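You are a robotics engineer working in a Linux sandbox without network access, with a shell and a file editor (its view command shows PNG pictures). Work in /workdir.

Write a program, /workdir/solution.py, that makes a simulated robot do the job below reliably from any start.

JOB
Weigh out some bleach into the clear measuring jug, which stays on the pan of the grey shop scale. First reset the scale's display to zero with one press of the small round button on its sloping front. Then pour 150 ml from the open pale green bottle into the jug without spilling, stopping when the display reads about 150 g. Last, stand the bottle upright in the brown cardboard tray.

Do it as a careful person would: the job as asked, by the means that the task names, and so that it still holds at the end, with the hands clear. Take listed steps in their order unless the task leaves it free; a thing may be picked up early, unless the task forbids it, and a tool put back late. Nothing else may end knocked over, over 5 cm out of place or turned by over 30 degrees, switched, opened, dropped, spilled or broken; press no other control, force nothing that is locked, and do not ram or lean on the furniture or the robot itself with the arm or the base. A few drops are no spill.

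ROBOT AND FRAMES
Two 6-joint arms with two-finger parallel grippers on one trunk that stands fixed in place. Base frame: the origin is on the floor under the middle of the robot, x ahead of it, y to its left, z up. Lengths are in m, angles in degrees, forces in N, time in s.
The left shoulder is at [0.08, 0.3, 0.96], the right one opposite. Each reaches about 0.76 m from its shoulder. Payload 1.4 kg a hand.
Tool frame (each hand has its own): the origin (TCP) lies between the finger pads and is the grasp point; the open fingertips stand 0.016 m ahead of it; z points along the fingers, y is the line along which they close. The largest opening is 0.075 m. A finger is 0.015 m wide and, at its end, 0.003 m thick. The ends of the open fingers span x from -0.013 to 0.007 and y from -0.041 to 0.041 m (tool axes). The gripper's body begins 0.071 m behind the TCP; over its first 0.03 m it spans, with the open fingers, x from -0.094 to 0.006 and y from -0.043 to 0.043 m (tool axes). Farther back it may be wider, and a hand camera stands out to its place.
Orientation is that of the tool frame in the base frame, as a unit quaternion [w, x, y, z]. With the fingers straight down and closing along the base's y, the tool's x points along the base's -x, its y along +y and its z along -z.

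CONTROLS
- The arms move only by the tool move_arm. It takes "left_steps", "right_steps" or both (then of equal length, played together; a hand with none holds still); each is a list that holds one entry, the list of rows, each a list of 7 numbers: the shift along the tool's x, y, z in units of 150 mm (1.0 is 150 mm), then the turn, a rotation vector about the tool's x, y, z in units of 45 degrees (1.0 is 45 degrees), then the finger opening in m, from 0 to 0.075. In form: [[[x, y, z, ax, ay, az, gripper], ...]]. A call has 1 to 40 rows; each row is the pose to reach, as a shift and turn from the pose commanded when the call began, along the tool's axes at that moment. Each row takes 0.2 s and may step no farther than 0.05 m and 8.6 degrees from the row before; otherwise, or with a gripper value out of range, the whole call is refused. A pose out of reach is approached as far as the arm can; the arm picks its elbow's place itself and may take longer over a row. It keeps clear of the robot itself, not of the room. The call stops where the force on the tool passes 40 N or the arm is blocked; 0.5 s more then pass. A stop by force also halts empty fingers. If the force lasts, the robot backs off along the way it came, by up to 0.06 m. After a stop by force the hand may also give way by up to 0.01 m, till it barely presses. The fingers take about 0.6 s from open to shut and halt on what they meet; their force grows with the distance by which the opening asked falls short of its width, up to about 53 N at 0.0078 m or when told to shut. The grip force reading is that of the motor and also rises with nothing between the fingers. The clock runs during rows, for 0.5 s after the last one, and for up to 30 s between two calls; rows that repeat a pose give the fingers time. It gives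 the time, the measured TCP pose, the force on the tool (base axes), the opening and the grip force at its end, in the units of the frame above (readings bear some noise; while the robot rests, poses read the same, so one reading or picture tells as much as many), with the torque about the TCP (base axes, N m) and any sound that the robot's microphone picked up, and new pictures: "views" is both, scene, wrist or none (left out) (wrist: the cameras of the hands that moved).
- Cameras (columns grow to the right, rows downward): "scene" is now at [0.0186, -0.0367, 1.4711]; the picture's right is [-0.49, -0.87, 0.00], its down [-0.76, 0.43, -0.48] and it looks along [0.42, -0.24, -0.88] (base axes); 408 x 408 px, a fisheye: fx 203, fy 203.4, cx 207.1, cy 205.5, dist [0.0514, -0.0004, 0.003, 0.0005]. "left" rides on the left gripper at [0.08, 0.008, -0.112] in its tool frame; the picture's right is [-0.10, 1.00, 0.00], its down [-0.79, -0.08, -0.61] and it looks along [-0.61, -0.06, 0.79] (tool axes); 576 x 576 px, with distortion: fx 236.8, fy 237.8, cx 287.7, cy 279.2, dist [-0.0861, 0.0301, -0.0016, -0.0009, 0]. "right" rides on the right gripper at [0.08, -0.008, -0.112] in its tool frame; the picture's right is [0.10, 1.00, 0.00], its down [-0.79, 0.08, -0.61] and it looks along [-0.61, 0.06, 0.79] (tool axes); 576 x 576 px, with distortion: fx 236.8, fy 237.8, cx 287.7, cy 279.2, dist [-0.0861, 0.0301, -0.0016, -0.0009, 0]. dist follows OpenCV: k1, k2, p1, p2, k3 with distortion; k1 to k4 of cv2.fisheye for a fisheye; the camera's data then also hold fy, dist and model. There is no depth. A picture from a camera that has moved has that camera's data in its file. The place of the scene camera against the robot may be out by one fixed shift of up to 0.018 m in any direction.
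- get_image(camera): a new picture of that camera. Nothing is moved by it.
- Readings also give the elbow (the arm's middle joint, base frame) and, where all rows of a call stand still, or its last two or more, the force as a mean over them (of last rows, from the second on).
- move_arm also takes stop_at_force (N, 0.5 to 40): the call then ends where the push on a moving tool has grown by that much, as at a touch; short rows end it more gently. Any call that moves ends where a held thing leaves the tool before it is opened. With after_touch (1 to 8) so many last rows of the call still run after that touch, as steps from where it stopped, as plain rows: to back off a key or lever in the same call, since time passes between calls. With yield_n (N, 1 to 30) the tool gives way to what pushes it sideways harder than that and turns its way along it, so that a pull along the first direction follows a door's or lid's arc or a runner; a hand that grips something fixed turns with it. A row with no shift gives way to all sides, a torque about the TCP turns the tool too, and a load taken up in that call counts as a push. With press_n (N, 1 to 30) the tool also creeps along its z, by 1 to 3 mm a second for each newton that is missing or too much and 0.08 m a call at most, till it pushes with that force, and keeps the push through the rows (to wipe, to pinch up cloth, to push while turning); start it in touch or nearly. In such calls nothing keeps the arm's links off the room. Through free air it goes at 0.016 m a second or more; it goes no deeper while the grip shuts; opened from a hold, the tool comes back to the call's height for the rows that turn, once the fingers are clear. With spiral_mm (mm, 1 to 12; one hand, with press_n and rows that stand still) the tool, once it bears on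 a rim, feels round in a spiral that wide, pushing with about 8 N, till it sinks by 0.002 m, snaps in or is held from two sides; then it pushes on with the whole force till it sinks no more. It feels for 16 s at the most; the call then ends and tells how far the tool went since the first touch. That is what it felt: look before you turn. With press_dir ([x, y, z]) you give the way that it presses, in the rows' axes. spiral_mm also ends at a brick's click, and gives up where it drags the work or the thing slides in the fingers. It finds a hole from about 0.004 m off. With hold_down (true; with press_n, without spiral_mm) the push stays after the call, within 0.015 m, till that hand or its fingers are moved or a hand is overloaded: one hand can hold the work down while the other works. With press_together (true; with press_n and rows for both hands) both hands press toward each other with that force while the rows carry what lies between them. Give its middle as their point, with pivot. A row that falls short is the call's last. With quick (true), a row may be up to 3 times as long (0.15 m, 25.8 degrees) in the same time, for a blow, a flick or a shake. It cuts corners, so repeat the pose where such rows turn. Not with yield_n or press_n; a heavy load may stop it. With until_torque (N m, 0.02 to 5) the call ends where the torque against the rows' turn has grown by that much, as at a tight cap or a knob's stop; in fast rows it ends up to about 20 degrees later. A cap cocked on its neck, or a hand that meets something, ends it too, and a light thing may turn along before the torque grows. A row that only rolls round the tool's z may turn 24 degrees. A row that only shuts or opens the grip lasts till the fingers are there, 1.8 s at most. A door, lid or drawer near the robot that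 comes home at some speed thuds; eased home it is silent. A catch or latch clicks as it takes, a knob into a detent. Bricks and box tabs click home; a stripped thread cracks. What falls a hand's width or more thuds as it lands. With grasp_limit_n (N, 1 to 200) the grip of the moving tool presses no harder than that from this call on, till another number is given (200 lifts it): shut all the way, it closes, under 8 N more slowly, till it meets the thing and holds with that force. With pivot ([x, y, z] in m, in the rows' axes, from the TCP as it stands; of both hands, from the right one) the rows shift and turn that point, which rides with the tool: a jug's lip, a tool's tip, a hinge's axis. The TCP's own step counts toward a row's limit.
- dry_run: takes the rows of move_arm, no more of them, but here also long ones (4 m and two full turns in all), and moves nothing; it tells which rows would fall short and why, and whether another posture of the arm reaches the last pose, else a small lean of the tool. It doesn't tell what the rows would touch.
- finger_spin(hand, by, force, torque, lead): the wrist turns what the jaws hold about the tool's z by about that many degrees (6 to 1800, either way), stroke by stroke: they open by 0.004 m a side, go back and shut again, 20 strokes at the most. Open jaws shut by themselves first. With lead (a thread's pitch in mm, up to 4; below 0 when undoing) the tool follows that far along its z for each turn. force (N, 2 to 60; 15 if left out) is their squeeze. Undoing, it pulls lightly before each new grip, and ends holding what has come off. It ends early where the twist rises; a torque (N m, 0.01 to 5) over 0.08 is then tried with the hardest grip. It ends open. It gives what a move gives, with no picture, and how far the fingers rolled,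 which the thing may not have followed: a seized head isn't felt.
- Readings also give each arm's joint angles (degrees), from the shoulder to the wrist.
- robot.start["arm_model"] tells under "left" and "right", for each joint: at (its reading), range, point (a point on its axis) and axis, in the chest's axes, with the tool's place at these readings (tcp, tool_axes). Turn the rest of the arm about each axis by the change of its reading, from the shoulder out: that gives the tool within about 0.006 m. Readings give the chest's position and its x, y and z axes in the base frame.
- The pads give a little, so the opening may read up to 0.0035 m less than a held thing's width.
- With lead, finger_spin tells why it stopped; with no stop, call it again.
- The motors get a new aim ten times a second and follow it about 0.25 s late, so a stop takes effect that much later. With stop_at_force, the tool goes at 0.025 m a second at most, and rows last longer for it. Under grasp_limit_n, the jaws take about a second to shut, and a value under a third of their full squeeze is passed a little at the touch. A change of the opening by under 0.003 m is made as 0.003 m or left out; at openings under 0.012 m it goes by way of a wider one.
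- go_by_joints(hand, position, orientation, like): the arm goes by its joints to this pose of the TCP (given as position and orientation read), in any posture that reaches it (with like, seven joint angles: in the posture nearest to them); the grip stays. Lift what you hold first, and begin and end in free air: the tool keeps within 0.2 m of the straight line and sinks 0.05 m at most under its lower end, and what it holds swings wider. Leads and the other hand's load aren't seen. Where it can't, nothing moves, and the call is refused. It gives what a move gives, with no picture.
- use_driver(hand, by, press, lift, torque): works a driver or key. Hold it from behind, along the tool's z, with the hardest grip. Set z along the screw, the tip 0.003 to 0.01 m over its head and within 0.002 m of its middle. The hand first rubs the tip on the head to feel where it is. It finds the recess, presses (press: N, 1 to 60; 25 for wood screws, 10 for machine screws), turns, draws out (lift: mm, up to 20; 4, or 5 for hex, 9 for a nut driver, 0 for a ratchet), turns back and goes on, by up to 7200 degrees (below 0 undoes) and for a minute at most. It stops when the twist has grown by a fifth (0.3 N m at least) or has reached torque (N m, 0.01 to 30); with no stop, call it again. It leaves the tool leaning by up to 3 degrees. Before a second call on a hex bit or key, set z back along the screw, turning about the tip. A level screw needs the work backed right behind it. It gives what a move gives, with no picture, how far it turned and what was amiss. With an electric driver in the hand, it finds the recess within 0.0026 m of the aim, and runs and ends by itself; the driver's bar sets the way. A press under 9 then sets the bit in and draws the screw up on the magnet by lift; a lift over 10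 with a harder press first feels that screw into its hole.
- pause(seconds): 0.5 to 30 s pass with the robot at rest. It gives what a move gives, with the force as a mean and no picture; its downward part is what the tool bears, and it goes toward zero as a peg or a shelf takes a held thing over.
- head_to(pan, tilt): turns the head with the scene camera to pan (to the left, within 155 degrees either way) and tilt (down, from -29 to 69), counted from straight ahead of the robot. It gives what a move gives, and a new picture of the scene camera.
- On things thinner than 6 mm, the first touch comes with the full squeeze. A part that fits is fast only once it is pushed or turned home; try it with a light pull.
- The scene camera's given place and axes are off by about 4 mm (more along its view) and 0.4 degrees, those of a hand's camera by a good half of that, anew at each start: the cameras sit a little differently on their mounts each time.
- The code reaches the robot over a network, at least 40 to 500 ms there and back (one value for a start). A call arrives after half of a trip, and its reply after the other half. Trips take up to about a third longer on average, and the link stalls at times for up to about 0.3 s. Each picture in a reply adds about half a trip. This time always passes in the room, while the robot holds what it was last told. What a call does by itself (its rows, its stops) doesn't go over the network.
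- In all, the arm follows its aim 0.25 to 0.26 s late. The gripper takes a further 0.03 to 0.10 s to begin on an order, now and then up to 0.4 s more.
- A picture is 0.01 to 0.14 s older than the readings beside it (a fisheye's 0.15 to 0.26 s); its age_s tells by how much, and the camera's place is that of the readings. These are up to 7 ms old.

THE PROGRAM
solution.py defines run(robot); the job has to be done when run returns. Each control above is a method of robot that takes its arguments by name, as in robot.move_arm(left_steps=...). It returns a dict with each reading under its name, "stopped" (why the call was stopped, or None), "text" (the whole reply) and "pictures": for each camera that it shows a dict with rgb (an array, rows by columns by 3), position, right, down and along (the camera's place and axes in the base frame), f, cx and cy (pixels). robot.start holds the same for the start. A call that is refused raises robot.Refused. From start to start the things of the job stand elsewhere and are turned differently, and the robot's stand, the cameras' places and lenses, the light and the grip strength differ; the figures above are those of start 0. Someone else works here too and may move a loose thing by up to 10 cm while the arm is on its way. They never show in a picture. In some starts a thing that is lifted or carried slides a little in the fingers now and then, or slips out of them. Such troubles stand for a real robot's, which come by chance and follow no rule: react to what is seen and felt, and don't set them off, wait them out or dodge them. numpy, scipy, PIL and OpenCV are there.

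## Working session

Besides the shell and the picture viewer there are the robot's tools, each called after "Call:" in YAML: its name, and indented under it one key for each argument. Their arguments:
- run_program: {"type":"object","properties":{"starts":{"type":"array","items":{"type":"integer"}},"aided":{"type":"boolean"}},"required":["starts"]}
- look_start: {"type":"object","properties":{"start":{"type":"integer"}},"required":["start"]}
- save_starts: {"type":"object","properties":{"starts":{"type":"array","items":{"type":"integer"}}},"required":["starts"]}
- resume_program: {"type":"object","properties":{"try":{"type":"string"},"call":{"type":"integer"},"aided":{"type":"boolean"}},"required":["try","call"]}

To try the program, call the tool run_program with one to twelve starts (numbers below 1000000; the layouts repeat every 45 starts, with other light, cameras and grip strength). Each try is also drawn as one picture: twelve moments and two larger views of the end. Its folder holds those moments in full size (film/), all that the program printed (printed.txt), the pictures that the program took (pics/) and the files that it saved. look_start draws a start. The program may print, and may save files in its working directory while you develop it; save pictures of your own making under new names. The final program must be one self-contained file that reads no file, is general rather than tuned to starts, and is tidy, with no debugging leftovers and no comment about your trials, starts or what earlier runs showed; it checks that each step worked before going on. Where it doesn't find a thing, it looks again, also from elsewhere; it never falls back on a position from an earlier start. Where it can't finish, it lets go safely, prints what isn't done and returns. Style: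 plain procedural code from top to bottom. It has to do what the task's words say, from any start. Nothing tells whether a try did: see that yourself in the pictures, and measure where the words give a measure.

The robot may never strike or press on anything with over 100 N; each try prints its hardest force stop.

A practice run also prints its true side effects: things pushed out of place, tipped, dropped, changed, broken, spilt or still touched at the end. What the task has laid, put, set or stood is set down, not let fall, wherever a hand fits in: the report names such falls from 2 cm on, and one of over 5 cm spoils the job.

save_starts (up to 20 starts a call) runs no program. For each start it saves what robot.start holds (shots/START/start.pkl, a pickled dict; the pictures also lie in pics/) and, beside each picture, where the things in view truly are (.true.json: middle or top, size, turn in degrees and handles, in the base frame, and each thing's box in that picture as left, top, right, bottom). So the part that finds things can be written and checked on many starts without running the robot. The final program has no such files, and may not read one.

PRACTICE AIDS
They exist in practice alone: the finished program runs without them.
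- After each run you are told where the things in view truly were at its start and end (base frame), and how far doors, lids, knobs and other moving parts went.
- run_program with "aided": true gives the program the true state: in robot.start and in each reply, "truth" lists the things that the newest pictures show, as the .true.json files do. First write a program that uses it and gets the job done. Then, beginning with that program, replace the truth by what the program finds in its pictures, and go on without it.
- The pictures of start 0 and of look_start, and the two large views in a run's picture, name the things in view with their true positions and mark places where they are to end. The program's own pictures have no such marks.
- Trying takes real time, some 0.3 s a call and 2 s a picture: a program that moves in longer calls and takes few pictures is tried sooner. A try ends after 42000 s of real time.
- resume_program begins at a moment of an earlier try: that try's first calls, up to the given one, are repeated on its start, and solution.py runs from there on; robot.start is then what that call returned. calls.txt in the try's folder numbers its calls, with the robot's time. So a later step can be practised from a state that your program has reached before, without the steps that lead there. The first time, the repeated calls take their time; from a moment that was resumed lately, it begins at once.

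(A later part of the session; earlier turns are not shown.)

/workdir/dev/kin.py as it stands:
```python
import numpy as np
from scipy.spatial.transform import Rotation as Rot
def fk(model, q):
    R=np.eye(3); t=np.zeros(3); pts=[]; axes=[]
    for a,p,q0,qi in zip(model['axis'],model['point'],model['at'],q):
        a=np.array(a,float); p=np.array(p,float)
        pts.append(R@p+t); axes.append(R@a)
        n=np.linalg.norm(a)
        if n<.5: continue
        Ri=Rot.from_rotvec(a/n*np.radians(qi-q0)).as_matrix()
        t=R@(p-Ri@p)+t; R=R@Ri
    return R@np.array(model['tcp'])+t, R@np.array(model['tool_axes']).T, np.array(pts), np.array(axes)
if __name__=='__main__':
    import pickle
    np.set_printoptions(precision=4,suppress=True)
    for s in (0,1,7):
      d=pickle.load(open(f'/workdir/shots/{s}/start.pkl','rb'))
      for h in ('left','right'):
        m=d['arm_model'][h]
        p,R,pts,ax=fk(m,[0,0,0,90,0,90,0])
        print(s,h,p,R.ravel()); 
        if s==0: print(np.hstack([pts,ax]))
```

```bash
cd /workdir && cat src/d_display.py src/e_motion.py src/f_steps.py dev/devtools.py dev/lib.py build.py
```

```text
# The scale's display

def lettering(grams):
    """A picture of the display's text for a weight."""
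    sheet = np.array([[" .+#".index(mark) / 3 for mark in row] for row in GLYPHS], np.float32)
    text = np.hstack([sheet[:, 10 * int(digit):10 * int(digit) + 10] for digit in str(grams)] + [sheet[:, 100:]])
    return cv2.GaussianBlur(np.kron(np.pad(text, 3), np.ones((2, 2), np.float32)), (0, 0), 2.2)


def standard(text):
    """A picture of bright text, brought to one place, size and slope."""
    m = cv2.moments(np.clip(text - 0.25 * text.max(), 0, None))
    slope = m["mu11"] / m["mu20"]
    width, height = np.sqrt(np.array([m["mu20"], m["mu02"] - slope * m["mu11"]]) / m["m00"])
    x, y = np.meshgrid(width * np.linspace(-2.0, 2.0, 72), height * np.linspace(-2.4, 2.6, 24))
    return sample(text, np.dstack([m["m10"] / m["m00"] + x, m["m01"] / m["m00"] + y + slope * x]))


def mismatch(text, model):
    """The part of the text that the model leaves unexplained, though it may be warped and blurred a little."""
    (down, right), (y, x) = np.gradient(model), np.indices(model.shape)
    terms = [model, model ** 2, np.ones_like(model), np.gradient(down, axis=0), np.gradient(right, axis=1),
             right, x * right, y * right, x * x * right, down, x * down, y * down]
    left_over = np.linalg.lstsq(np.reshape(terms, (len(terms), -1)).T, text.ravel(), rcond=None)[1]
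    return left_over.sum() / (text.size * text.var())


def display_text(pic, scale):
    """The glowing text as it looks from straight ahead, or None."""
    digits = find_digits(pic)
    if digits is None:
        return None
    face = grid([0.0], np.linspace(0.07, -0.07, 168), np.linspace(0.03, -0.03, 72)).reshape(168, 72, 3)
    pixels = project(aimed(pic, scale + DIGITS, digits), scale + DIGITS + face.swapaxes(0, 1))
    rgb = balanced(pic, 0.5)
    glow = sample(cv2.GaussianBlur(rgb[..., 1] - 0.5 * (rgb[..., 0] + rgb[..., 2]), (0, 0), 1.5), pixels)
    return sample(rgb[..., 1], pixels) * np.clip(6 * glow / glow.max() - 1.2, 0, 1)


def read_display(pic, scale):
    """The grams that the display shows, or None where they can't be made out."""
    text = display_text(pic, scale)
    if text is None:
        return None
    text = standard(text)
    errors = np.array([mismatch(text, standard(lettering(grams))) for grams in WEIGHTS])
    note("display", WEIGHTS[np.argsort(errors)[:2]], np.sort(errors)[:2].round(3))  #dev
    return int(WEIGHTS[np.argmin(errors)]) if errors.min() < 0.12 else None

# Moving the arms

def pose_of(reply, hand):
    w, x, y, z = reply[hand + "_orientation"]
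    return np.array(reply[hand + "_position"], float), Rotation.from_quat([x, y, z, w]).as_matrix()


def command(robot, hand, position, axes, speed=0.16, spin=35.0, rest=0, views="none"):
    """Ease the commanded pose to a new one, at a top speed in m/s and a top spin in degrees/s."""
    start, start_axes = aim[hand]
    shift, rotation = (position - start) @ start_axes, turn_of(start_axes.T @ axes)
    seconds = 1.5 * max(np.linalg.norm(shift) / speed, np.linalg.norm(rotation) / spin)
    count = int(np.clip(np.ceil(seconds / 0.2), 1, 40 - rest))
    parts = np.minimum(np.arange(1, count + rest + 1) / count, 1)
    rows = np.outer(parts ** 2 * (3 - 2 * parts), np.r_[shift / 0.15, rotation / 45]).tolist()
    reply = robot.move_arm(**{hand + "_steps": [[row + [opening[hand]] for row in rows]]}, views=views)
    trace(reply, hand, position, axes)  #dev
    trouble = reply["stopped"] or next((key for key in reply if "out of reach" in key), None)
    if trouble:
        aim[hand], allowance[hand] = pose_of(reply, hand), np.zeros(6)
        raise RuntimeError(f"the {hand} arm stopped: {trouble}")
    aim[hand] = position, axes
    return reply


def go(robot, hand, position, axes, **options):
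    """Move to a pose with the hand's present allowance."""
    return command(robot, hand, position + allowance[hand][:3], turn(allowance[hand][3:]) @ axes, **options)


def shortfall(reply, hand, position, axes):
    reached, reached_axes = pose_of(reply, hand)
    return np.r_[position - reached, turn_of(axes @ reached_axes.T)]


def settle(robot, hand, position, axes, tolerance=0.005, **options):
    """Move to a pose, and correct the allowance till the readings agree with that pose."""
    reply = go(robot, hand, position, axes, **options)
    for _ in range(3):
        short = shortfall(reply, hand, position, axes)
        if np.linalg.norm(short[:3]) < tolerance and np.linalg.norm(short[3:]) < 1.5:
            break
        allowance[hand] = allowance[hand] + 0.9 * short
        reply = go(robot, hand, position, axes, speed=0.05)
    return reply


def set_fingers(robot, hand, width):
    opening[hand] = width
    return command(robot, hand, *aim[hand], rest=4)


def rest_arm(robot, hand):
    position, azimuth, pitch = REST[hand]
    allowance[hand] = np.zeros(6)
    go(robot, hand, np.array(position), tool_axes(azimuth, pitch))


def look(robot, camera):
    return robot.get_image(camera=camera)["pictures"][camera]


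def look_around(robot, find, name):
    """Find a thing with the scene camera, turning the head where the first look fails."""
    for pan, tilt in ((0, 45), (15, 38), (-20, 50), (0, 30)):
        found = find(robot.head_to(pan=pan, tilt=tilt)["pictures"]["scene"])
        if found is not None:
            return found
    raise RuntimeError(f"{name} is not to be seen")


# Zeroing the scale

def watch_scale(robot, scale):
    """Hold the left hand's camera where it sees the display and the jug."""
    settle(robot, "left", scale + [-0.12, 0.17, 0.38], tool_axes(-36, 18), tolerance=0.01)


def press_button(robot, scale):
    """Bring the right hand's shut fingertips onto the button and press till it clicks."""
    axes = tool_axes(15, 52)
    way, button = axes[:, 2], scale + BUTTON
    opening["right"] = 0.0

    def hand_at(gap):
        return button - gap * way - axes @ FINGERTIP

    for aside in (0.0, -0.04, 0.04):
        settle(robot, "right", hand_at(0.07) + aside * LEFT, axes)
        found = find_button(look(robot, "right"), button, 0.04)
        if found is not None:
            break
    else:
        raise RuntimeError("the scale's button is not to be seen")
    for gap in (0.035, 0.018):
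        button = button if found is None else found
        settle(robot, "right", hand_at(gap), axes, tolerance=0.003, speed=0.08)
        found = find_button(look(robot, "right"), button, 0.012)
    button = button if found is None else found
    for gap in np.arange(0.009, -0.04, -0.003):
        reply = go(robot, "right", hand_at(gap), axes)
        if any("click" in str(value) for key, value in reply.items() if key != "text"):
            break
        short = shortfall(reply, "right", hand_at(gap), axes)[:3]
        if gap > 0:
            allowance["right"][:3] += 0.7 * (short - (short @ way) * way)
    note("button error", button - scale - BUTTON, "gap", gap)  #dev
    look(robot, "right")  #dev
    go(robot, "right", hand_at(0.07), axes, speed=0.1)
    opening["right"] = OPEN
    rest_arm(robot, "right")


# Taking the bottle and setting it down

def take_bottle(robot, hand, waist):
    """Close in on the bottle under the hand's camera, grip its waist and lift it.

    Gives the pose in which it was gripped, or None, with the hand drawn back, where it was not there or not held.
    """
    azimuth, distance = bearing(hand, waist)
    pitch = np.interp(distance, [0.71, 0.75], [GRASP_PITCH, 8])
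    forward, upright = turn(azimuth * UP) @ AHEAD, np.eye(3)
    standoff = waist - 0.14 * forward + 0.045 * UP, tool_axes(azimuth, 24)
    settle(robot, hand, *standoff, tolerance=0.01)
    for gap, search, needed in ((0.09, 0.04, 0.6), (0.06, 0.012, 0.6), (0.0, 0.008, 0.5)):
        waist, fitted, share = fit_bottle(look(robot, hand), waist, upright, search)
        note("bottle", waist, fitted[:, 2], round(share, 2))  #dev
        if share < needed:
            go(robot, hand, *standoff)
            return None
        if gap:
            upright = turn(np.degrees(np.cross(UP, fitted[:, 2])))
        axes = upright @ tool_axes(azimuth, pitch)
        settle(robot, hand, waist - gap * upright @ forward, axes, speed=0.08)
    look(robot, hand)  #dev
    reply = set_fingers(robot, hand, 0.0)
    gripped = pose_of(reply, hand)
    allowance[hand] = allowance[hand] + np.r_[0.025 * UP, -4 * axes[:, 1]]
    reply = settle(robot, hand, gripped[0] + 0.025 * UP, axes, tolerance=0.008, speed=0.05)
    look(robot, hand)  #dev
    return gripped[0], axes


def set_down(robot, hand, position, axes):
    """Lower the held bottle till it stands, with the hand near this position, let go and draw back."""
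    settle(robot, hand, position + 0.03 * UP, axes, tolerance=0.008, speed=0.1)
    loaded, height = allowance[hand], aim[hand][0][2]
    load = 1.0
    for _ in range(20):
        height -= 0.008
        allowance[hand] = load * loaded
        allowance[hand][2] = height - position[2]
        reached = pose_of(go(robot, hand, position, axes, speed=0.05), hand)[0]
        load = np.clip((height - reached[2]) / max(loaded[2], 0.015), 0, 1)
        if reached[2] - height > 0.013:
            break
    else:
        raise RuntimeError("the bottle finds nothing to stand on")
    allowance[hand] = np.zeros(6)
    go(robot, hand, reached - 0.004 * UP, axes, speed=0.05)
    set_fingers(robot, hand, OPEN)
    look(robot, hand)  #dev
    backward = -unit(axes[:, 2] * [1, 1, 0])
    go(robot, hand, reached + 0.06 * backward + 0.005 * UP, axes, speed=0.07)
    go(robot, hand, reached + 0.13 * backward + 0.05 * UP, axes @ turn(10 * LEFT))
    waist, fitted, share = fit_bottle(look(robot, hand), reached, np.eye(3))
    note("stands", waist, fitted[:, 2], round(share, 2))  #dev
    return share > 0.6


def fetch_bottle(robot, scale):
    """Get the bottle into the right hand. Where that can't reach, the left hand first stands it nearer."""
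    for _ in range(6):
        rest_arm(robot, "left")
        waist = look_around(robot, lambda pic: find_standing_bottle(pic, scale), "the standing bottle")
        if waist[0] < scale[0] - 0.115 and bearing("right", waist)[1] < 0.735:
            gripped = take_bottle(robot, "right", waist)
            if gripped is not None:
                return gripped
            rest_arm(robot, "right")
        else:
            gripped = take_bottle(robot, "left", waist)
            if gripped is not None:
                position, axes = gripped
                spot = np.r_[scale[:2] + [-0.145, 0.217], position[2]]
                go(robot, "left", position + [-0.01, max(0, spot[1] + 0.015 - position[1]), 0.03], axes, speed=0.1)
                swing = turn((bearing("left", spot)[0] - bearing("left", position)[0]) * UP)
                set_down(robot, "left", spot, swing @ axes)
    raise RuntimeError("the bottle could not be taken")


import json as _json
np.set_printoptions(precision=4, suppress=True, linewidth=200)
_seen = {}
_calls = [0]
def note(*a):
    print(*a)
def _truth(reply):
    for t in reply.get("truth") or []:
        if "centre" not in t: continue
        state = np.r_[t["centre"], t.get("tilt", 0) / 1000]
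        if t["name"] not in _seen or np.abs(state - _seen[t["name"]]).max() > 0.0025:
            _seen[t["name"]] = state
            print("   TRUTH", t["name"], t["centre"], "tilt", t.get("tilt"), "yaw", t.get("yaw"))
def begin(robot):
    _truth(robot.start)
    for name in ("move_arm", "get_image", "head_to", "pause"):
        def wrap(f):
            def g(**k):
                r = f(**k); _calls[0] += 1; _truth(r); return r
            return g
        try: setattr(robot, name, wrap(getattr(robot, name)))
        except Exception as e: print("nowrap", e)
def trace(reply, hand, position, axes):
    p, R = pose_of(reply, hand)
    extra = [(k, v) for k, v in reply.items() if "sound" in k or "hear" in k or "reach" in k]
    print(_calls[0], hand[0], "t", reply["time"], "p", p.round(3), "lag", ((p - position) * 1000).round(0), turn_of(R @ axes.T).round(1),
          "al", (allowance[hand] * [1000, 1000, 1000, 1, 1, 1]).round(0), "F", np.round(reply[hand + "_wrist_force"]), "w", reply[hand + "_width"], reply["stopped"] or "", extra or "")


import glob,sys,json,numpy as np,cv2
np.set_printoptions(precision=4,suppress=True,linewidth=200)
note=print
exec(''.join(open(f).read() for f in sorted(glob.glob('/workdir/src/[a-d]_*.py'))))
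def load(path):
    d=json.load(open(path[:-4]+'.json')); d={k:(np.array(v) if isinstance(v,list) else v) for k,v in d.items()}
    d['rgb']=cv2.imread(path)[:,:,::-1].copy(); return d
def truth(s):
    T={}
    for f in glob.glob(f'/workdir/shots/{s%45}/pics/*.true.json'):
        for t in json.load(open(f))['things']: T[t['name']]=t
    sc=np.array(T['shop scale']['centre']); sc[2]=.82
    return sc,T
import glob,sys
final='final' in sys.argv
text=''
for f in sorted(glob.glob('/workdir/src/*.py')):
    if f.endswith('z_run.py') and not final: text+=open('/workdir/dev/devtools.py').read()
    text+=open(f).read()
if final: text=''.join(l for l in text.splitlines(True) if not l.rstrip().endswith('#dev'))
open('/workdir/solution.py','w').write(text)
compile(text,'solution.py','exec'); print(len(text.splitlines()),'lines')
```

```bash
cd /workdir && cat tmp/z_run_011.py; echo ------; cat src/z_run.py; echo -----; cat dev/ik.py
```

```text
def run(robot):
    begin(robot)  #dev
    for hand in ("left", "right"):
        aim[hand], opening[hand], allowance[hand] = pose_of(robot.start, hand), OPEN, np.zeros(6)
    rest_arm(robot, "left")
    scale = look_around(robot, lambda pic: find_scale(pic), "the scale")
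    watch_scale(robot, scale)
    look(robot, "left")
    press_button(robot, scale)
    look(robot, "left")
    position, axes = fetch_bottle(robot, scale)
    tray = look_around(robot, lambda pic: find_tray(pic, scale), "the tray")
    go(robot, "right", position + [-0.03, 0, 0.12], axes, speed=0.1)
    go(robot, "right", scale + [-0.21, -0.02, 0.28], tool_axes(25, 12), speed=0.12)
    rim = scale + JUG_RIM
    azimuth = bearing("right", rim)[0] - 5
    side = turn(azimuth * UP) @ LEFT
    forward = turn(azimuth * UP) @ AHEAD
    go(robot, "right", rim - 0.1 * forward - 0.17 * side + 0.05 * UP, tool_axes(azimuth, 8), speed=0.12)
    watch_scale(robot, scale)
    look(robot, "left")
    axes = tool_axes(azimuth, 2, -45)
    settle(robot, "right", rim - 0.15 * side + 0.1 * UP - axes @ ROLL_AXIS, axes, speed=0.1, spin=20)
    look(robot, "left")
    settle(robot, "right", rim + 0.01 * forward - 0.055 * side + 0.1 * UP - axes @ ROLL_AXIS, axes, speed=0.06)
    look(robot, "left"); look(robot, "scene"); look(robot, "right")
------
def run(robot):
    begin(robot)  #dev
    for hand in ("left", "right"):
        aim[hand], opening[hand], allowance[hand] = pose_of(robot.start, hand), OPEN, np.zeros(6)
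    rest_arm(robot, "left")
    scale = look_around(robot, lambda pic: find_scale(pic), "the scale")
    settle(robot, "left", scale + [-0.12, 0.17, 0.39], tool_axes(-35, 17), tolerance=0.01)
    look(robot, "left")
    settle(robot, "left", scale + [-0.13, 0.13, 0.41], tool_axes(-28, 22), tolerance=0.01)
    look(robot, "left")
-----
import numpy as np,pickle,sys
sys.path.insert(0,'/workdir/dev')
from kin import fk
from scipy.optimize import least_squares
from scipy.spatial.transform import Rotation
D=pickle.load(open('/workdir/shots/0/start.pkl','rb'))
def tool_axes(azimuth, pitch, roll=0.0):
    return Rotation.from_euler("ZYZ", [azimuth, 90 + pitch, roll], degrees=True).as_matrix()
def ik(h,p,R,q0=None):
    m=D['arm_model'][h]; rg=np.array(m['range'],float); idx=[0,1,3,4,5,6]
    q=np.array(m['at'],float) if q0 is None else q0.copy()
    def f(x):
        qq=q.copy(); qq[idx]=x; pp,RR,_,_=fk(m,qq)
        return np.r_[(pp+[0,0,.96]-p)*1000,np.degrees(Rotation.from_matrix(RR@R.T).as_rotvec())*3]
    x0=np.clip(q[idx],rg[idx,0]+.01,rg[idx,1]-.01)
    r=least_squares(f,x0,bounds=(rg[idx,0],rg[idx,1])); q[idx]=r.x
    return q,np.linalg.norm(r.fun)
if __name__=='__main__':
    np.set_printoptions(precision=1,suppress=True,linewidth=200)
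    print(D['arm_model']['left']['range'],D['arm_model']['right']['range'])
    for x in (.28,.3,.33,.35,.38,.42,.5,.6,.7,.77,.8,.82):
        for pitch,z in ((15,.931),(20,.97),(30,1.0)):
            q,e=ik('left',np.array([x,.3,z]),tool_axes(0,pitch)); print(x,pitch,q,round(e,1),end=' | ')
        print()
```

```bash
cd /workdir && ls runs/011_start2 runs/011_start2/pics runs/011_start2/film && cat runs/011_start2/printed.txt | cut -c1-220 | tail -90
```

```text
runs/011_start2:
calls.txt
film
film.png
pics
printed.txt
solution.py

runs/011_start2/film:
00_0s.png
01_12s.png
02_23s.png
03_31s.png
04_42s.png
05_52s.png
06_64s.png
07_72s.png
08_84s.png
09_95s.png
10_110s.png
11_115s.png

runs/011_start2/pics:
000_left.json
000_left.png
000_right.json
000_right.png
000_scene.json
000_scene.png
002_scene.json
002_scene.png
004_left.json
004_left.png
007_right.json
007_right.png
010_right.json
010_right.png
014_right.json
014_right.png
022_right.json
022_right.png
026_left.json
026_left.png
029_scene.json
029_scene.png
031_left.json
031_left.png
035_left.json
035_left.png
037_left.json
037_left.png
039_left.json
039_left.png
045_left.json
045_left.png
066_left.json
066_left.png
069_left.json
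069_left.png
072_scene.json
072_scene.png
074_right.json
074_right.png
078_right.json
078_right.png
080_right.json
080_right.png
082_right.json
082_right.png
088_right.json
088_right.png
089_scene.json
089_scene.png
096_left.json
096_left.png
102_left.json
102_left.png
106_left.json
106_left.png
107_scene.json
107_scene.png
108_right.json
108_right.png
18 r t 20.3 p [ 0.483 -0.114  0.896] lag [-5. -1.  1.] [-0.2  0.6 -0. ] al [ 4.  1.  0. -0.  0. -0.] F [-5. -1. -1.] w 0.0  
19 r t 21.1 p [ 0.483 -0.113  0.895] lag [-6. -2.  2.] [-0.2  0.6 -0. ] al [ 4.  1.  0. -0.  0. -0.] F [-5. -2.  1.] w 0.0  [('heard', 'click')]
button error [-0.0184 -0.0057  0.003 ] gap -0.006
21 r t 22.9 p [ 0.447 -0.124  0.951] lag [ 3.  0. -2.] [0.2 0.2 0.1] al [ 4.  1.  0. -0.  0. -0.] F [ 0. -1. -0.] w 0.0  
22 r t 25.1 p [ 0.363 -0.199  1.061] lag [3. 1. 1.] [ 0.3 -0.2 -0.2] al [0. 0. 0. 0. 0. 0.] F [1. 1. 0.] w 0.0749  
24 l t 29.5 p [0.331 0.45  1.083] lag [ 1. -0.  3.] [ 0.  -0.5 -0.1] al [0. 0. 0. 0. 0. 0.] F [ 1. -1.  3.] w 0.075  
bottle in scene [0.7009 0.235  0.9279] 0.56
26 l t 34.4 p [0.559 0.252 0.973] lag [-3.  2.  0.] [-0.   0.3  0.6] al [0. 0. 0. 0. 0. 0.] F [-2.  0.  3.] w 0.075  
bottle [0.6827 0.2222 0.957 ] [-0.0236 -0.0573  0.9981] 0.91
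28 l t 36.0 p [0.592 0.231 0.961] lag [-1. -0.  5.] [-0.4 -0.3  0.1] al [0. 0. 0. 0. 0. 0.] F [-3.  0.  2.] w 0.075  
29 l t 36.8 p [0.593 0.232 0.955] lag [-1.  0.  4.] [-0.2  0.   0. ] al [ 1.  0. -5.  0.  0. -0.] F [-2.  2.  1.] w 0.075  
bottle [0.6788 0.2225 0.9565] [-0.0131 -0.0603  0.9981] 0.99
31 l t 38.0 p [0.618 0.228 0.955] lag [-2. -1.  3.] [-0.4 -0.7 -0.2] al [ 1.  0. -5.  0.  0. -0.] F [-8.  2.  1.] w 0.075  
bottle [0.6797 0.2225 0.9544] [-0.0186 -0.0583  0.9981] 0.97
   TRUTH yellow-stickered bleach bottle [0.682, 0.226, 0.92] tilt 0 yaw 42.0
33 l t 39.9 p [0.679 0.222 0.955] lag [-1. -0.  5.] [-0.4 -0.7  0.2] al [ 1.  0. -5.  0.  0. -0.] F [-8.  1.  1.] w 0.075  
35 l t 41.8 p [0.68  0.222 0.956] lag [-1. -0.  6.] [-0.3 -0.7  0.2] al [ 1.  0. -5.  0.  0. -0.] F [-2.  0.  1.] w 0.0611  
   TRUTH yellow-stickered bleach bottle [0.674, 0.224, 0.922] tilt 3 yaw 42.0
36 l t 43.9 p [0.674 0.224 0.96 ] lag [ -7.   1. -41.] [0.6 5.6 0.3] al [ 1.  0. 20. -0. -4. -0.] F [ 4. -1. -7.] w 0.0611  
   TRUTH yellow-stickered bleach bottle [0.675, 0.224, 0.928] tilt 3 yaw 42.0
37 l t 45.1 p [0.675 0.222 0.966] lag [-10.   1. -54.] [1.2 7.8 0.1] al [ 6. -1. 39. -1. -5. -0.] F [ 4. -0. -4.] w 0.0611  
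   TRUTH yellow-stickered bleach bottle [0.679, 0.224, 0.935] tilt 2 yaw 42.0
38 l t 46.2 p [0.679 0.222 0.973] lag [-11.   1. -59.] [1.5 8.9 0.1] al [10. -1. 52. -1. -8. -0.] F [-0.  0. -4.] w 0.0611  
   TRUTH yellow-stickered bleach bottle [0.673, 0.224, 0.95] tilt 1 yaw 42.0
40 l t 47.1 p [0.672 0.222 0.989] lag [ -8.   1. -49.] [1.3 7.9 0.1] al [10. -1. 52. -1. -8. -0.] F [ 8. -0. -4.] w 0.0611  
   TRUTH yellow-stickered bleach bottle [0.514, 0.178, 0.961] tilt 1 yaw 33.0
41 l t 50.2 p [0.512 0.174 0.998] lag [ -7.   4. -40.] [1.8 7.3 0.2] al [10. -1. 52. -1. -8. -0.] F [ 7. -0. -3.] w 0.0611  
   TRUTH yellow-stickered bleach bottle [0.511, 0.176, 0.957] tilt 1 yaw 33.0
42 l t 51.2 p [0.51  0.172 0.994] lag [ -8.   4. -33.] [2.  6.4 0.1] al [ 7. -3. 41. -2. -7. -0.] F [ 3. -0. -2.] w 0.0611  
43 l t 52.1 p [0.51  0.172 0.992] lag [ -8.   3. -28.] [ 2.2  5.5 -0.1] al [ 8. -4. 34. -2. -7. -0.] F [-0.  2. -1.] w 0.0611  
   TRUTH yellow-stickered bleach bottle [0.511, 0.176, 0.946] tilt 1 yaw 33.0
44 l t 53.1 p [0.509 0.172 0.982] lag [ -8.   4. -30.] [ 2.3  5.9 -0.2] al [ 8. -4. 56. -2. -7. -0.] F [ 1.  0. -1.] w 0.0611  
   TRUTH yellow-stickered bleach bottle [0.51, 0.176, 0.94] tilt 1 yaw 33.0
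45 l t 54.0 p [0.508 0.172 0.976] lag [ -8.   4. -28.] [ 2.2  5.5 -0.1] al [ 7. -3. 48. -2. -6. -0.] F [ 1.  0. -2.] w 0.0611  
   TRUTH yellow-stickered bleach bottle [0.508, 0.177, 0.931] tilt 1 yaw 33.0
46 l t 55.0 p [0.507 0.173 0.967] lag [ -9.   4. -29.] [ 2.1  5.7 -0.1] al [ 6. -3. 40. -2. -5. -0.] F [ 0. -1. -1.] w 0.0611  
   TRUTH yellow-stickered bleach bottle [0.508, 0.177, 0.923] tilt 1 yaw 33.0
47 l t 56.0 p [0.507 0.173 0.959] lag [ -9.   4. -28.] [ 2.2  5.9 -0.1] al [ 7. -3. 32. -2. -6. -0.] F [ 0.  1. -2.] w 0.0611  
   TRUTH yellow-stickered bleach bottle [0.511, 0.176, 0.921] tilt 1 yaw 33.0
48 l t 56.9 p [0.509 0.172 0.956] lag [ -7.   3. -23.] [ 1.9  4.9 -0.2] al [ 6. -3. 24. -2. -5. -0.] F [ 1.  0. -0.] w 0.0611  
49 l t 57.9 p [0.509 0.172 0.956] lag [ -6.   2. -15.] [ 1.2  3.3 -0.2] al [ 5. -2. 16. -1. -4. -0.] F [-0.  1. -2.] w 0.0611  
50 l t 58.8 p [0.509 0.172 0.956] lag [-4.  2. -8.] [ 0.7  1.6 -0.1] al [ 3. -2.  8. -1. -3. -0.] F [0. 1. 2.] w 0.0611  
51 l t 59.9 p [0.509 0.172 0.956] lag [-2.  1. -0.] [ 0.2  0.2 -0.1] al [ 2. -1.  0. -0. -1. -0.] F [-2.  0.  2.] w 0.0611  
52 l t 60.8 p [0.51  0.172 0.955] lag [0. 0. 7.] [-0.2 -1.3 -0.2] al [ 0. -0. -8. -0. -0. -0.] F [-3.  1.  2.] w 0.0611  
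   TRUTH yellow-stickered bleach bottle [0.516, 0.174, 0.921] tilt 1 yaw 33.0
53 l t 61.8 p [0.514 0.171 0.955] lag [ 4. -1. 15.] [-0.6 -2.4  0. ] al [  0.  -0. -16.  -0.  -0.  -0.] F [-2.  1.  2.] w 0.0611  
54 l t 62.7 p [0.516 0.17  0.956] lag [ 2. -1.  5.] [-0.3 -1.5 -0.1] al [0. 0. 0. 0. 0. 0.] F [-2. -0. -2.] w 0.0611  
55 l t 64.5 p [0.514 0.171 0.951] lag [0. 0. 0.] [ 0.1 -0.2  0. ] al [0. 0. 0. 0. 0. 0.] F [-1.  0. -2.] w 0.075  
   TRUTH bleach cap [0.8, 0.22, 0.83] tilt 0 yaw 0.0
57 l t 66.5 p [0.458 0.185 0.961] lag [ 2. -0.  1.] [ 0.1 -0.3 -0.2] al [0. 0. 0. 0. 0. 0.] F [ 3. -2. -1.] w 0.075  
58 l t 67.8 p [0.387 0.202 1.   ] lag [-1.  0. -5.] [ 0.3  0.3 -0.1] al [0. 0. 0. 0. 0. 0.] F [ 0. -0. -3.] w 0.075  
stands [0.5202 0.1673 0.958 ] [-0.026  -0.0439  0.9987] 0.84
60 l t 71.2 p [0.33  0.448 1.079] lag [-0. -2. -1.] [ 0.4 -0.1 -0.1] al [0. 0. 0. 0. 0. 0.] F [-2. -2. -2.] w 0.075  
bottle in scene [0.5369 0.183  0.9279] 0.55
62 r t 76.0 p [0.437 0.079 0.972] lag [-1. -4. -1.] [-0.2  0.5 -0.3] al [0. 0. 0. 0. 0. 0.] F [-4. -4. -1.] w 0.0749  
bottle [0.5153 0.1782 0.9383] [0.0436 0.0171 0.9989] 0.83
64 r t 77.7 p [0.452 0.112 0.947] lag [-0. -2.  5.] [-0.1 -0.2 -0. ] al [0. 0. 0. 0. 0. 0.] F [-2. -3.  1.] w 0.0749  
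65 r t 78.5 p [0.452 0.114 0.943] lag [-1. -1.  5.] [-0.1 -0.4  0.1] al [ 0.  2. -4.  0.  0.  0.] F [-2. -3.  2.] w 0.0749  
bottle [0.5151 0.1777 0.9374] [0.0445 0.0171 0.9989] 0.93
67 r t 79.8 p [0.473 0.134 0.942] lag [-0. -2.  6.] [ 0.5 -0.7 -0.1] al [ 0.  2. -4.  0.  0.  0.] F [-2. -3. -0.] w 0.0749  
bottle [0.5168 0.177  0.9383] [0.0402 0.0102 0.9991] 0.94
   TRUTH yellow-stickered bleach bottle [0.517, 0.177, 0.92] tilt 0 yaw 37.0
69 r t 81.7 p [0.515 0.178 0.94 ] lag [-2. -1.  6.] [ 0.3 -0.7 -0.3] al [ 0.  2. -4.  0.  0.  0.] F [-6. -5.  0.] w 0.0749  
71 r t 83.5 p [0.516 0.178 0.94 ] lag [-1. -0.  6.] [ 0.4 -0.6 -0.2] al [ 0.  2. -4.  0.  0.  0.] F [-4. -3.  0.] w 0.061  
   TRUTH yellow-stickered bleach bottle [0.51, 0.173, 0.922] tilt 3 yaw 37.0
72 r t 85.7 p [0.511 0.174 0.944] lag [ -6.  -6. -42.] [-4.1  3.9 -0. ] al [ 0.  2. 21.  3. -3. -0.] F [-0.  0. -6.] w 0.061  
   TRUTH yellow-stickered bleach bottle [0.512, 0.175, 0.932] tilt 3 yaw 37.0
73 r t 87.2 p [0.514 0.175 0.955] lag [ -8.  -9. -51.] [-5.5  5.4 -0. ] al [ 5.  6. 40.  4. -4.  0.] F [ 5.  5. -5.] w 0.061  
   TRUTH yellow-stickered bleach bottle [0.515, 0.178, 0.939] tilt 2 yaw 37.0
74 r t 88.2 p [0.515 0.179 0.962] lag [ -9.  -8. -53.] [-5.7  5.8  0.1] al [ 7.  9. 50.  5. -5.  0.] F [-5. -4. -4.] w 0.061  
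tray (array([ 0.6899, -0.365 ,  0.8169]), np.float64(21.000000000000004)) 0.84
   TRUTH yellow-stickered bleach bottle [0.491, 0.184, 1.03] tilt 2 yaw 38.0
77 r t 91.7 p [0.492 0.184 1.053] lag [ -2.  -3. -57.] [-6.2  5.4  0.3] al [ 7.  9. 50.  5. -5.  0.] F [ 2.  2. -5.] w 0.061  
   TRUTH yellow-stickered bleach bottle [0.449, -0.054, 1.091] tilt 5 yaw 17.0
78 r t 95.4 p [ 0.45  -0.057  1.109] lag [ -2.  -1. -38.] [-4.1  5.7  0.4] al [ 7.  9. 50.  5. -5.  0.] F [ 1.  0. -4.] w 0.061  
   TRUTH yellow-stickered bleach bottle [0.604, -0.226, 1.109] tilt 9 yaw 9.0
79 r t 99.0 p [ 0.602 -0.229  1.125] lag [ -5.  -0. -41.] [-0.7  7.2  0.1] al [ 7.  9. 50.  5. -5.  0.] F [-8.  0. -7.] w 0.061  
80 l t 103.3 p [0.535 0.128 1.198] lag [-0.  3.  1.] [-0.1 -0.4  0.6] al [0. 0. 0. 0. 0. 0.] F [-7.  1. -7.] w 0.075  
   TRUTH yellow-stickered bleach bottle [0.708, -0.217, 1.119] tilt 40 yaw 23.0
82 r t 107.7 p [ 0.702 -0.209  1.133] lag [ -2.  -1. -52.] [ 0.4  9.  -0. ] al [ 7.  9. 50.  5. -5.  0.] F [-12.  -3.  -7.] w 0.061  
   TRUTH yellow-stickered bleach bottle [0.711, -0.219, 1.114] tilt 46 yaw 25.0
83 r t 108.6 p [ 0.704 -0.213  1.129] lag [  4.   2. -58.] [0.7 9.7 0.1] al [ 3.  2. 52.  0. -9.  0.] F [ 5.  1. -1.] w 0.061  
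   TRUTH yellow-stickered bleach bottle [0.708, -0.221, 1.113] tilt 46 yaw 25.0
84 r t 109.5 p [ 0.701 -0.215  1.128] lag [  7.   3. -66.] [ 0.7 10.2  0.2] al [ -3.  -2.  58.  -1. -10.   0.] F [ 7.  1. -1.] w 0.061  
   TRUTH yellow-stickered bleach bottle [0.705, -0.222, 1.125] tilt 48 yaw 25.0
85 r t 110.5 p [ 0.697 -0.216  1.14 ] lag [  7.   4. -61.] [0.4 9.6 0.2] al [ -7.  -3.  65.  -1. -10.  -0.] F [ 9.  3. -3.] w 0.061  
   TRUTH yellow-stickered bleach bottle [0.681, -0.133, 1.127] tilt 49 yaw 26.0
87 r t 113.5 p [ 0.674 -0.125  1.141] lag [  4.   2. -60.] [-1.1  9.2  0.2] al [ -7.  -3.  65.  -1. -10.  -0.] F [ 6.  1. -3.] w 0.061  
88 r t 114.3 p [ 0.674 -0.125  1.14 ] lag [  3.   1. -56.] [-1.8  8.7  0.2] al [-5. -2. 60.  1. -9. -0.] F [ 2. -0. -3.] w 0.061  
89 r t 115.0 p [ 0.674 -0.124  1.14 ] lag [  1.   1. -52.] [-1.6  8.3  0.1] al [-3. -1. 56.  2. -9. -0.] F [-6. -2. -5.] w 0.061  
```

```bash
cd /workdir && cat dev/mont.py; cat shots/2/pics/000_scene.true.json | head -c 3000; echo; cat tmp/t18.py
```

```text
import sys,cv2,numpy as np
# usage: mont.py out cols scale files...  (wrist pictures are turned upright)
out,cols,sc=sys.argv[1],int(sys.argv[2]),float(sys.argv[3]); ims=[]
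for f in sys.argv[4:]:
    im=cv2.imread(f)
    if f.endswith(('left.png','right.png')): im=im[::-1,::-1].copy()
    s=int(576*sc); im=cv2.resize(im,(s,s),interpolation=cv2.INTER_CUBIC if s>im.shape[0] else cv2.INTER_AREA)
    cv2.putText(im,f.split('/')[-1][:-4]+' '+(f.split('/')[1] if f.count('/')>1 else ''),(3,14),0,.45,(0,255,255),1); ims.append(im)
while len(ims)%cols: ims.append(ims[0]*0)
cv2.imwrite(out,np.vstack([np.hstack(ims[i:i+cols]) for i in range(0,len(ims),cols)]))
{"time_s": 0.0, "things": [{"name": "shop scale tare button", "centre": [0.496, -0.11, 0.884], "handles": [[0.496, -0.11, 0.886]], "moves": "slides", "axis": [0.51, 0.0, -0.86], "now": -0.0, "shut_open": [0.0, 0.002]}, {"name": "yellow-stickered bleach bottle", "centre": [0.679, 0.227, 0.92], "size": [0.07, 0.07, 0.201], "yaw": 48.0, "tilt": 0, "foot_top_z": [0.82, 1.021], "box": [181, 182, 198, 223]}, {"name": "measuring jug", "centre": [0.625, -0.05, 0.997], "size": [0.173, 0.12, 0.145], "yaw": 0.0, "tilt": 0, "foot_top_z": [0.925, 1.07], "handles": [[0.705, -0.05, 1.005]], "box": [239, 182, 274, 232]}, {"name": "tray", "top": [0.673, -0.37, 0.824], "size": [0.292, 0.192], "yaw": -159.0}, {"name": "bleach tray", "centre": [0.673, -0.37, 0.85], "size": [0.3, 0.2, 0.06], "yaw": -159.0, "tilt": 0, "foot_top_z": [0.82, 0.88], "box": [285, 206, 355, 271]}, {"name": "shop scale", "centre": [0.64, -0.05, 1.03], "size": [0.32, 0.36, 0.42], "yaw": -90.0, "tilt": 0, "foot_top_z": [0.82, 1.24], "box": [207, 125, 289, 275]}]}
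exec(open('dev/lib.py').read())
P=grid(np.arange(-.035,.0351,.001),np.arange(-.035,.0351,.001),np.arange(.002,.201,.001))
P=P[np.hypot(P[:,0],P[:,1])<np.interp(P[:,2],BOTTLE_H,BOTTLE_R)-.001]
print(len(P)/1000,'ml')
for th in list(range(30,80,5))+list(range(80,112,2)):
    c,s=np.cos(np.radians(th)),np.sin(np.radians(th))
    h=P[:,2]*c-P[:,0]*s; lip=.201*c-.0105*s
    print(th,(h<lip).sum()/1000,end=' | ')
```

```bash
cd /workdir && python3 dev/mont.py tmp/a.png 3 0.9 runs/011_start2/pics/102_left.png runs/011_start2/pics/106_left.png runs/011_start2/pics/107_scene.png runs/011_start2/pics/108_right.png runs/011_start2/pics/088_right.png runs/011_start2/pics/089_scene.png
```

```text
(no output)
```

View /workdir/tmp/a.png

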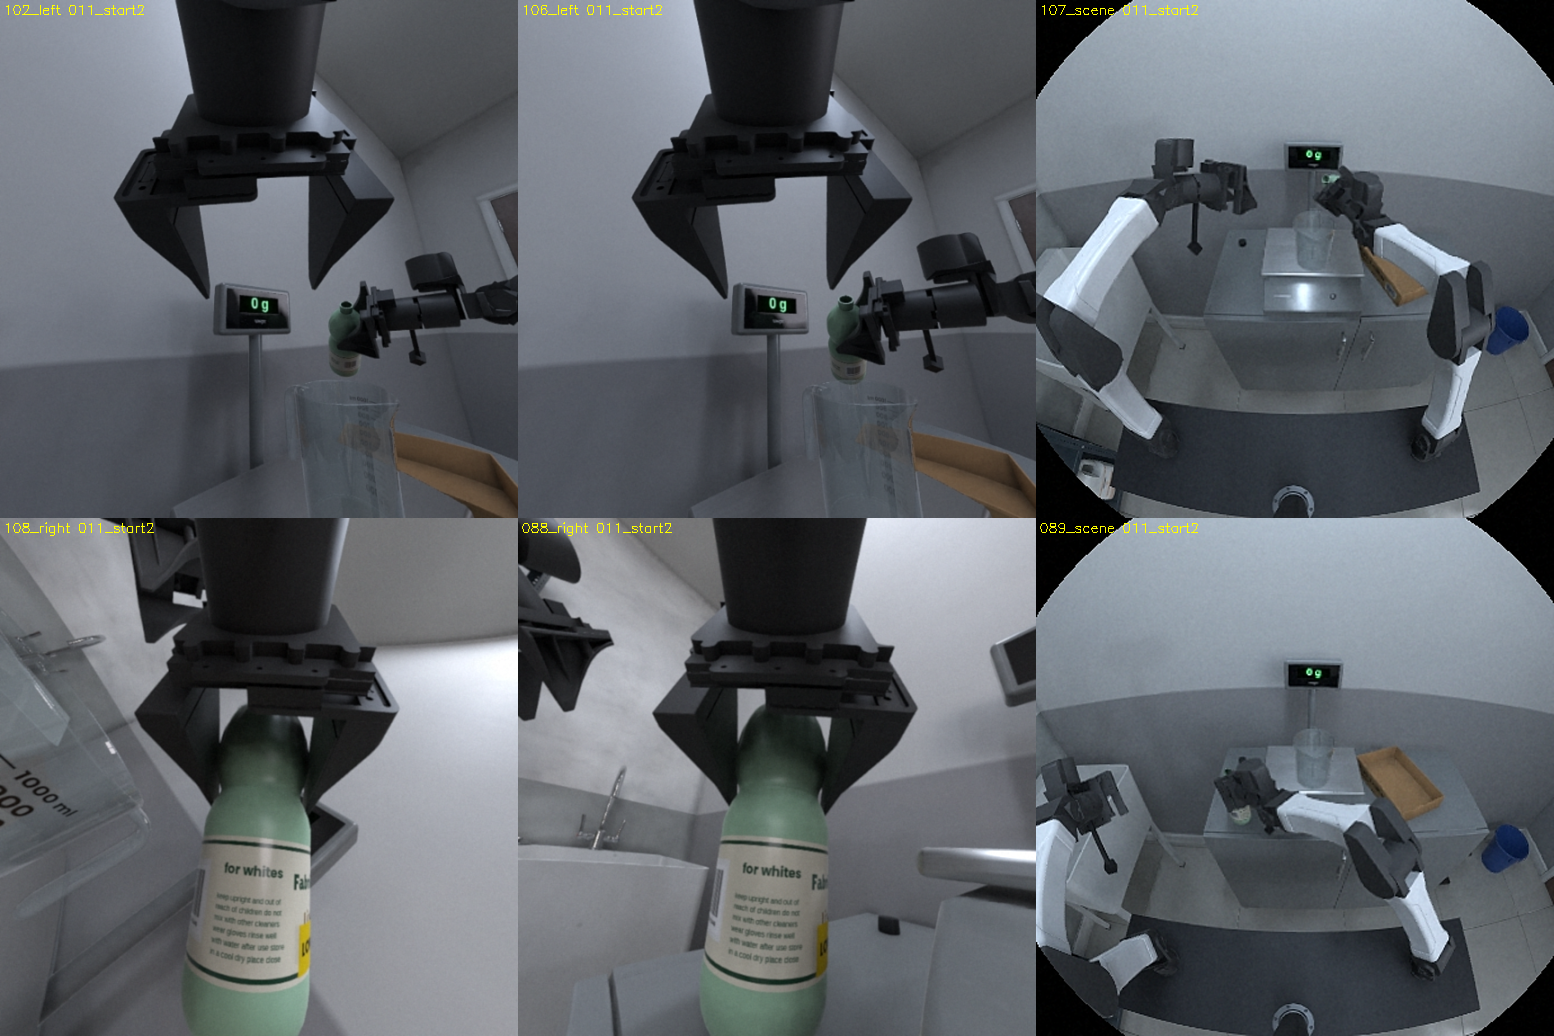

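```bash
cd /workdir && tail -60 runs/009_start2/printed.txt | cut -c1-200; cat dev/labels.py | head -20; cat dev/glyphs.py
```

```text
l t 78.7 p [0.656 0.028 1.176] err [  2.   -5.1 -45.2] [ 1.3  6.7 -0.2] F [-8.2, 4.5, -7.2] w 0.0605 48.2   
88.0 {'yellow': ([0.674, 0.054, 1.15], 81)}
l t 79.5 p [0.657 0.029 1.177] err [  2.2  -4.4 -45.1] [ 1.5  6.6 -0.2] F [-3.2, 1.9, -5.4] w 0.0605 48.1   
89.0 {'yellow': ([0.675, 0.054, 1.152], 82)}
l t 80.3 p [0.658 0.029 1.178] err [  3.   -3.9 -45. ] [ 1.5  6.5 -0.3] F [1.6, -0.7, -3.6] w 0.0605 48.5   
90.0 {'yellow': ([0.676, 0.053, 1.153], 83)}
l t 81.2 p [0.658 0.028 1.18 ] err [  3.3  -4.5 -45.1] [ 1.4  6.6 -0.2] F [-5.1, 2.0, -4.7] w 0.0605 48.5   
91.0 {'yellow': ([0.676, 0.053, 1.155], 84)}
l t 82.0 p [0.658 0.028 1.181] err [  2.9  -5.  -45.1] [ 1.3  6.6 -0.3] F [-11.0, 5.6, -9.5] w 0.0605 48.0   
92.0 {'yellow': ([0.677, 0.053, 1.157], 85)}
l t 82.9 p [0.659 0.028 1.183] err [  3.2  -5.  -44.4] [ 1.5  6.5 -0.2] F [2.1, -1.7, -1.4] w 0.0605 47.9   
93.0 {'yellow': ([0.677, 0.053, 1.159], 86)}
l t 83.8 p [0.659 0.028 1.186] err [  3.5  -4.5 -43. ] [ 1.5  6.3 -0.2] F [0.5, 0.2, -3.4] w 0.0605 48.5   
94.0 {'yellow': ([0.678, 0.052, 1.162], 87)}
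l t 84.6 p [0.659 0.027 1.187] err [  3.4  -4.9 -43. ] [ 1.6  6.3 -0.2] F [-7.2, 4.5, -7.1] w 0.0605 48.1   
95.0 {'yellow': ([0.678, 0.052, 1.165], 88)}
l t 85.5 p [0.659 0.027 1.189] err [  3.1  -5.  -42.5] [ 1.6  6.2 -0.1] F [-6.9, 4.6, -6.6] w 0.0605 48.1   
96.0 {'yellow': ([0.679, 0.052, 1.167], 89)}
l t 86.3 p [0.659 0.027 1.193] err [  3.1  -4.9 -39.6] [ 1.3  6.  -0.3] F [0.1, 0.8, -1.8] w 0.0605 47.6   
97.0 {'yellow': ([0.679, 0.052, 1.171], 90)}
l t 87.1 p [0.659 0.027 1.196] err [  3.1  -4.8 -38.2] [ 1.2  5.7 -0.1] F [-6.9, 4.6, -5.4] w 0.0605 47.8   
98.0 {'yellow': ([0.679, 0.052, 1.175], 91)}
l t 88.0 p [0.659 0.026 1.201] err [  3.   -4.7 -34.6] [ 1.3  5.2 -0.1] F [-6.0, 4.5, -6.7] w 0.0605 48.2   
99.0 {'yellow': ([0.68, 0.052, 1.181], 92)}
l t 88.8 p [0.659 0.026 1.204] err [  2.8  -4.5 -33. ] [ 1.1  5.  -0.1] F [1.6, -0.6, -1.1] w 0.0605 47.4   
100.0 {'yellow': ([0.68, 0.051, 1.184], 93)}
l t 89.7 p [0.66  0.026 1.207] err [  3.1  -4.4 -31.6] [ 1.4  4.6 -0. ] F [-7.8, 5.4, -6.4] w 0.0605 48.3   
101.0 {'yellow': ([0.68, 0.051, 1.188], 94)}
l t 90.5 p [0.66  0.026 1.209] err [  3.1  -4.  -30.9] [ 1.3  4.4 -0.1] F [-9.6, 5.9, -6.9] w 0.0605 47.5   
102.0 {'yellow': ([0.681, 0.051, 1.19], 95)}
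l t 91.4 p [0.659 0.026 1.217] err [  2.5  -3.2 -24.1] [ 0.7  3.7 -0. ] F [-5.6, 3.7, -6.0] w 0.0605 47.4   
103.0 {'yellow': ([0.68, 0.051, 1.199], 96)}
93.0
94.7
96.3
97.9
99.5
101.2
102.8
104.5
l t 106.0 p [0.661 0.029 1.19 ] err [  6.9  -4.5 -26.8] [1.7 2.8 0. ] F [10.7, -8.6, 3.8] w 0.0602 46.9   
110.5
import glob
L=[]
fs=sorted(glob.glob('/workdir/runs/009_start2/pics/*_right.png'))[1:]
L+=[(2,f,v) for f,v in zip(fs,[0,0,0,0,0,15,25,40,50,70,85,105,125,145,170,200,210,220,230,230,235,235,240,240])][3:]
fs=sorted(glob.glob('/workdir/runs/008_start2/pics/*_right.png'))[1:][-6:]
L+=[(2,f,v) for f,v in zip(fs,[0,0,80,35,15,0])][2:5]
L+=[(s,f,160) for s in (0,1,3,5,8,10,14,17,18,21,32,34) for f in sorted(glob.glob(f'/workdir/runs/012_start{s}/pics/*_left.png'))[1:]]
L+=[(s,f,0) for s in (2,20,33) for f in sorted(glob.glob(f'/workdir/runs/011_start{s}/pics/*_left.png'))[-3:]]
exec(open('/workdir/dev/lib.py').read()); exec(open('/workdir/dev/labels.py').read())
from scipy.optimize import lsq_linear
import scipy.sparse as sp, os
H=17; W=116
if os.path.exists('tmp/sheet.npy'): sheet=np.load('tmp/sheet.npy')
else:
    sheet=np.zeros((H,W),'f4')
    for i,ch in enumerate('0123456789g'):
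        im=np.zeros((300,300),'u1'); cv2.putText(im,ch,(40,180),cv2.FONT_HERSHEY_SIMPLEX,5,255,20); ys,xs=np.nonzero(im)
        im=im[ys.min():ys.max()+1,xs.min():xs.max()+1].astype('f4')/255
        if ch=='g': sheet[4:17,106:115]=cv2.resize(im,(9,13),interpolation=cv2.INTER_AREA)
        else: sheet[0:13,10*i+1:10*i+10]=cv2.resize(im,(9 if ch!='1' else 9,13),interpolation=cv2.INTER_AREA)
def cols(v): return np.r_[np.concatenate([np.arange(10*int(d),10*int(d)+10) for d in str(v)]),np.arange(100,W)]
def render(sheet,v,sig): return cv2.GaussianBlur(np.kron(np.pad(sheet[:,cols(v)],3),np.ones((2,2),'f4')),(0,0),sig)
def mom(t):
    ink=np.clip(t-.25*t.max(),0,None); m=cv2.moments(ink); sl=m['mu11']/m['mu20']; w,h=np.sqrt(np.array([m['mu20'],m['mu02']-sl*m['mu11']])/m['m00'])
    return np.array([[w,0,m['m10']/m['m00']],[sl*w,h,m['m01']/m['m00']],[0,0,1]])
obs=[]
for s,f,v in L:
    t=display_text(load(f),truth(s)[0]); obs.append((t/t.max(),v))
from collections import Counter
cnt=Counter(v for _,v in obs)
def blurmat(n,sig):
    K=np.kron(np.eye(n+6)[:,3:-3],np.ones((2,1))); return cv2.GaussianBlur(K,(1,0),sigmaX=0.01,sigmaY=sig)
for it in range(int(sys.argv[1])):
    AtA=np.zeros((H*W,H*W)); Atb=np.zeros(H*W); tiles=[]; ccs=[]
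    for t,v in obs:
        T=render(sheet,v,2.2); M=(mom(t)@np.linalg.inv(mom(T)))[:2].astype('f4')
        try: cc,M=cv2.findTransformECC(T,t.astype('f4'),M,cv2.MOTION_AFFINE,(3,50,1e-4),None,1)
        except Exception: print('ecc'); continue
        o=cv2.warpAffine(t,M,T.shape[::-1],flags=cv2.INTER_LINEAR|cv2.WARP_INVERSE_MAP)
        sigs=[1.0,1.4,1.8,2.2,2.6,3.0]; c=[np.corrcoef(render(sheet,v,g).ravel(),o.ravel())[0,1] for g in sigs]; sig=sigs[int(np.argmax(c))]; ccs.append((round(max(c),3),sig))
        T=render(sheet,v,sig); o=o*(T*T).sum()/(T*o).sum()
        By=blurmat(H,sig); S=np.eye(W)[cols(v)]; Bx=blurmat(len(S),sig)@S
        w=1/cnt[v]**.7
        AtA+=w*np.kron(By.T@By,Bx.T@Bx); Atb+=w*(By.T@o@Bx).ravel()
    Dy=np.diff(np.eye(H),axis=0); Dx=np.diff(np.eye(W),axis=0)
    AtA+=float(sys.argv[2])*(np.kron(Dy.T@Dy,np.eye(W))+np.kron(np.eye(H),Dx.T@Dx)); Atb+=float(sys.argv[2])*2*(sheet.ravel()-.5)
    x=sheet.ravel().astype(float); lam=.02; step=1/(np.abs(AtA).sum(1)+lam)
    for _ in range(300): x=np.clip(x-step*(AtA@x-Atb),0,1)
    sheet=x.reshape(H,W).astype('f4')
    if not any('9' in str(v) for v in cnt): sheet[:13,90:100]=sheet[:13,60:70][::-1,::-1]
    sheet[14:,:100]=0; sheet[:,101:105]=0
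    print(np.mean([c[0] for c in ccs]),min(ccs),Counter(c[1] for c in ccs))
np.save('tmp/sheet.npy',sheet)
rows=[''.join(' .+#'[int(round(v*3))] for v in r) for r in sheet]
print('\n'.join(rows))
s=open('/workdir/src/a_head.py').read()
block='# The weights that the display can show, and the shapes of its digits and of its " g".\nWEIGHTS = np.arange(0, 300, 5)\nGLYPHS = [\n'+''.join(f'    "{r}",\n' for r in rows)+']\n\n'
a=s.index('# The weights that') if '# The weights that' in s else s.index('# The robot: each'); b=s.index('# The robot: each')
open('/workdir/src/a_head.py','w').write(s[:a]+block+s[b:])
```

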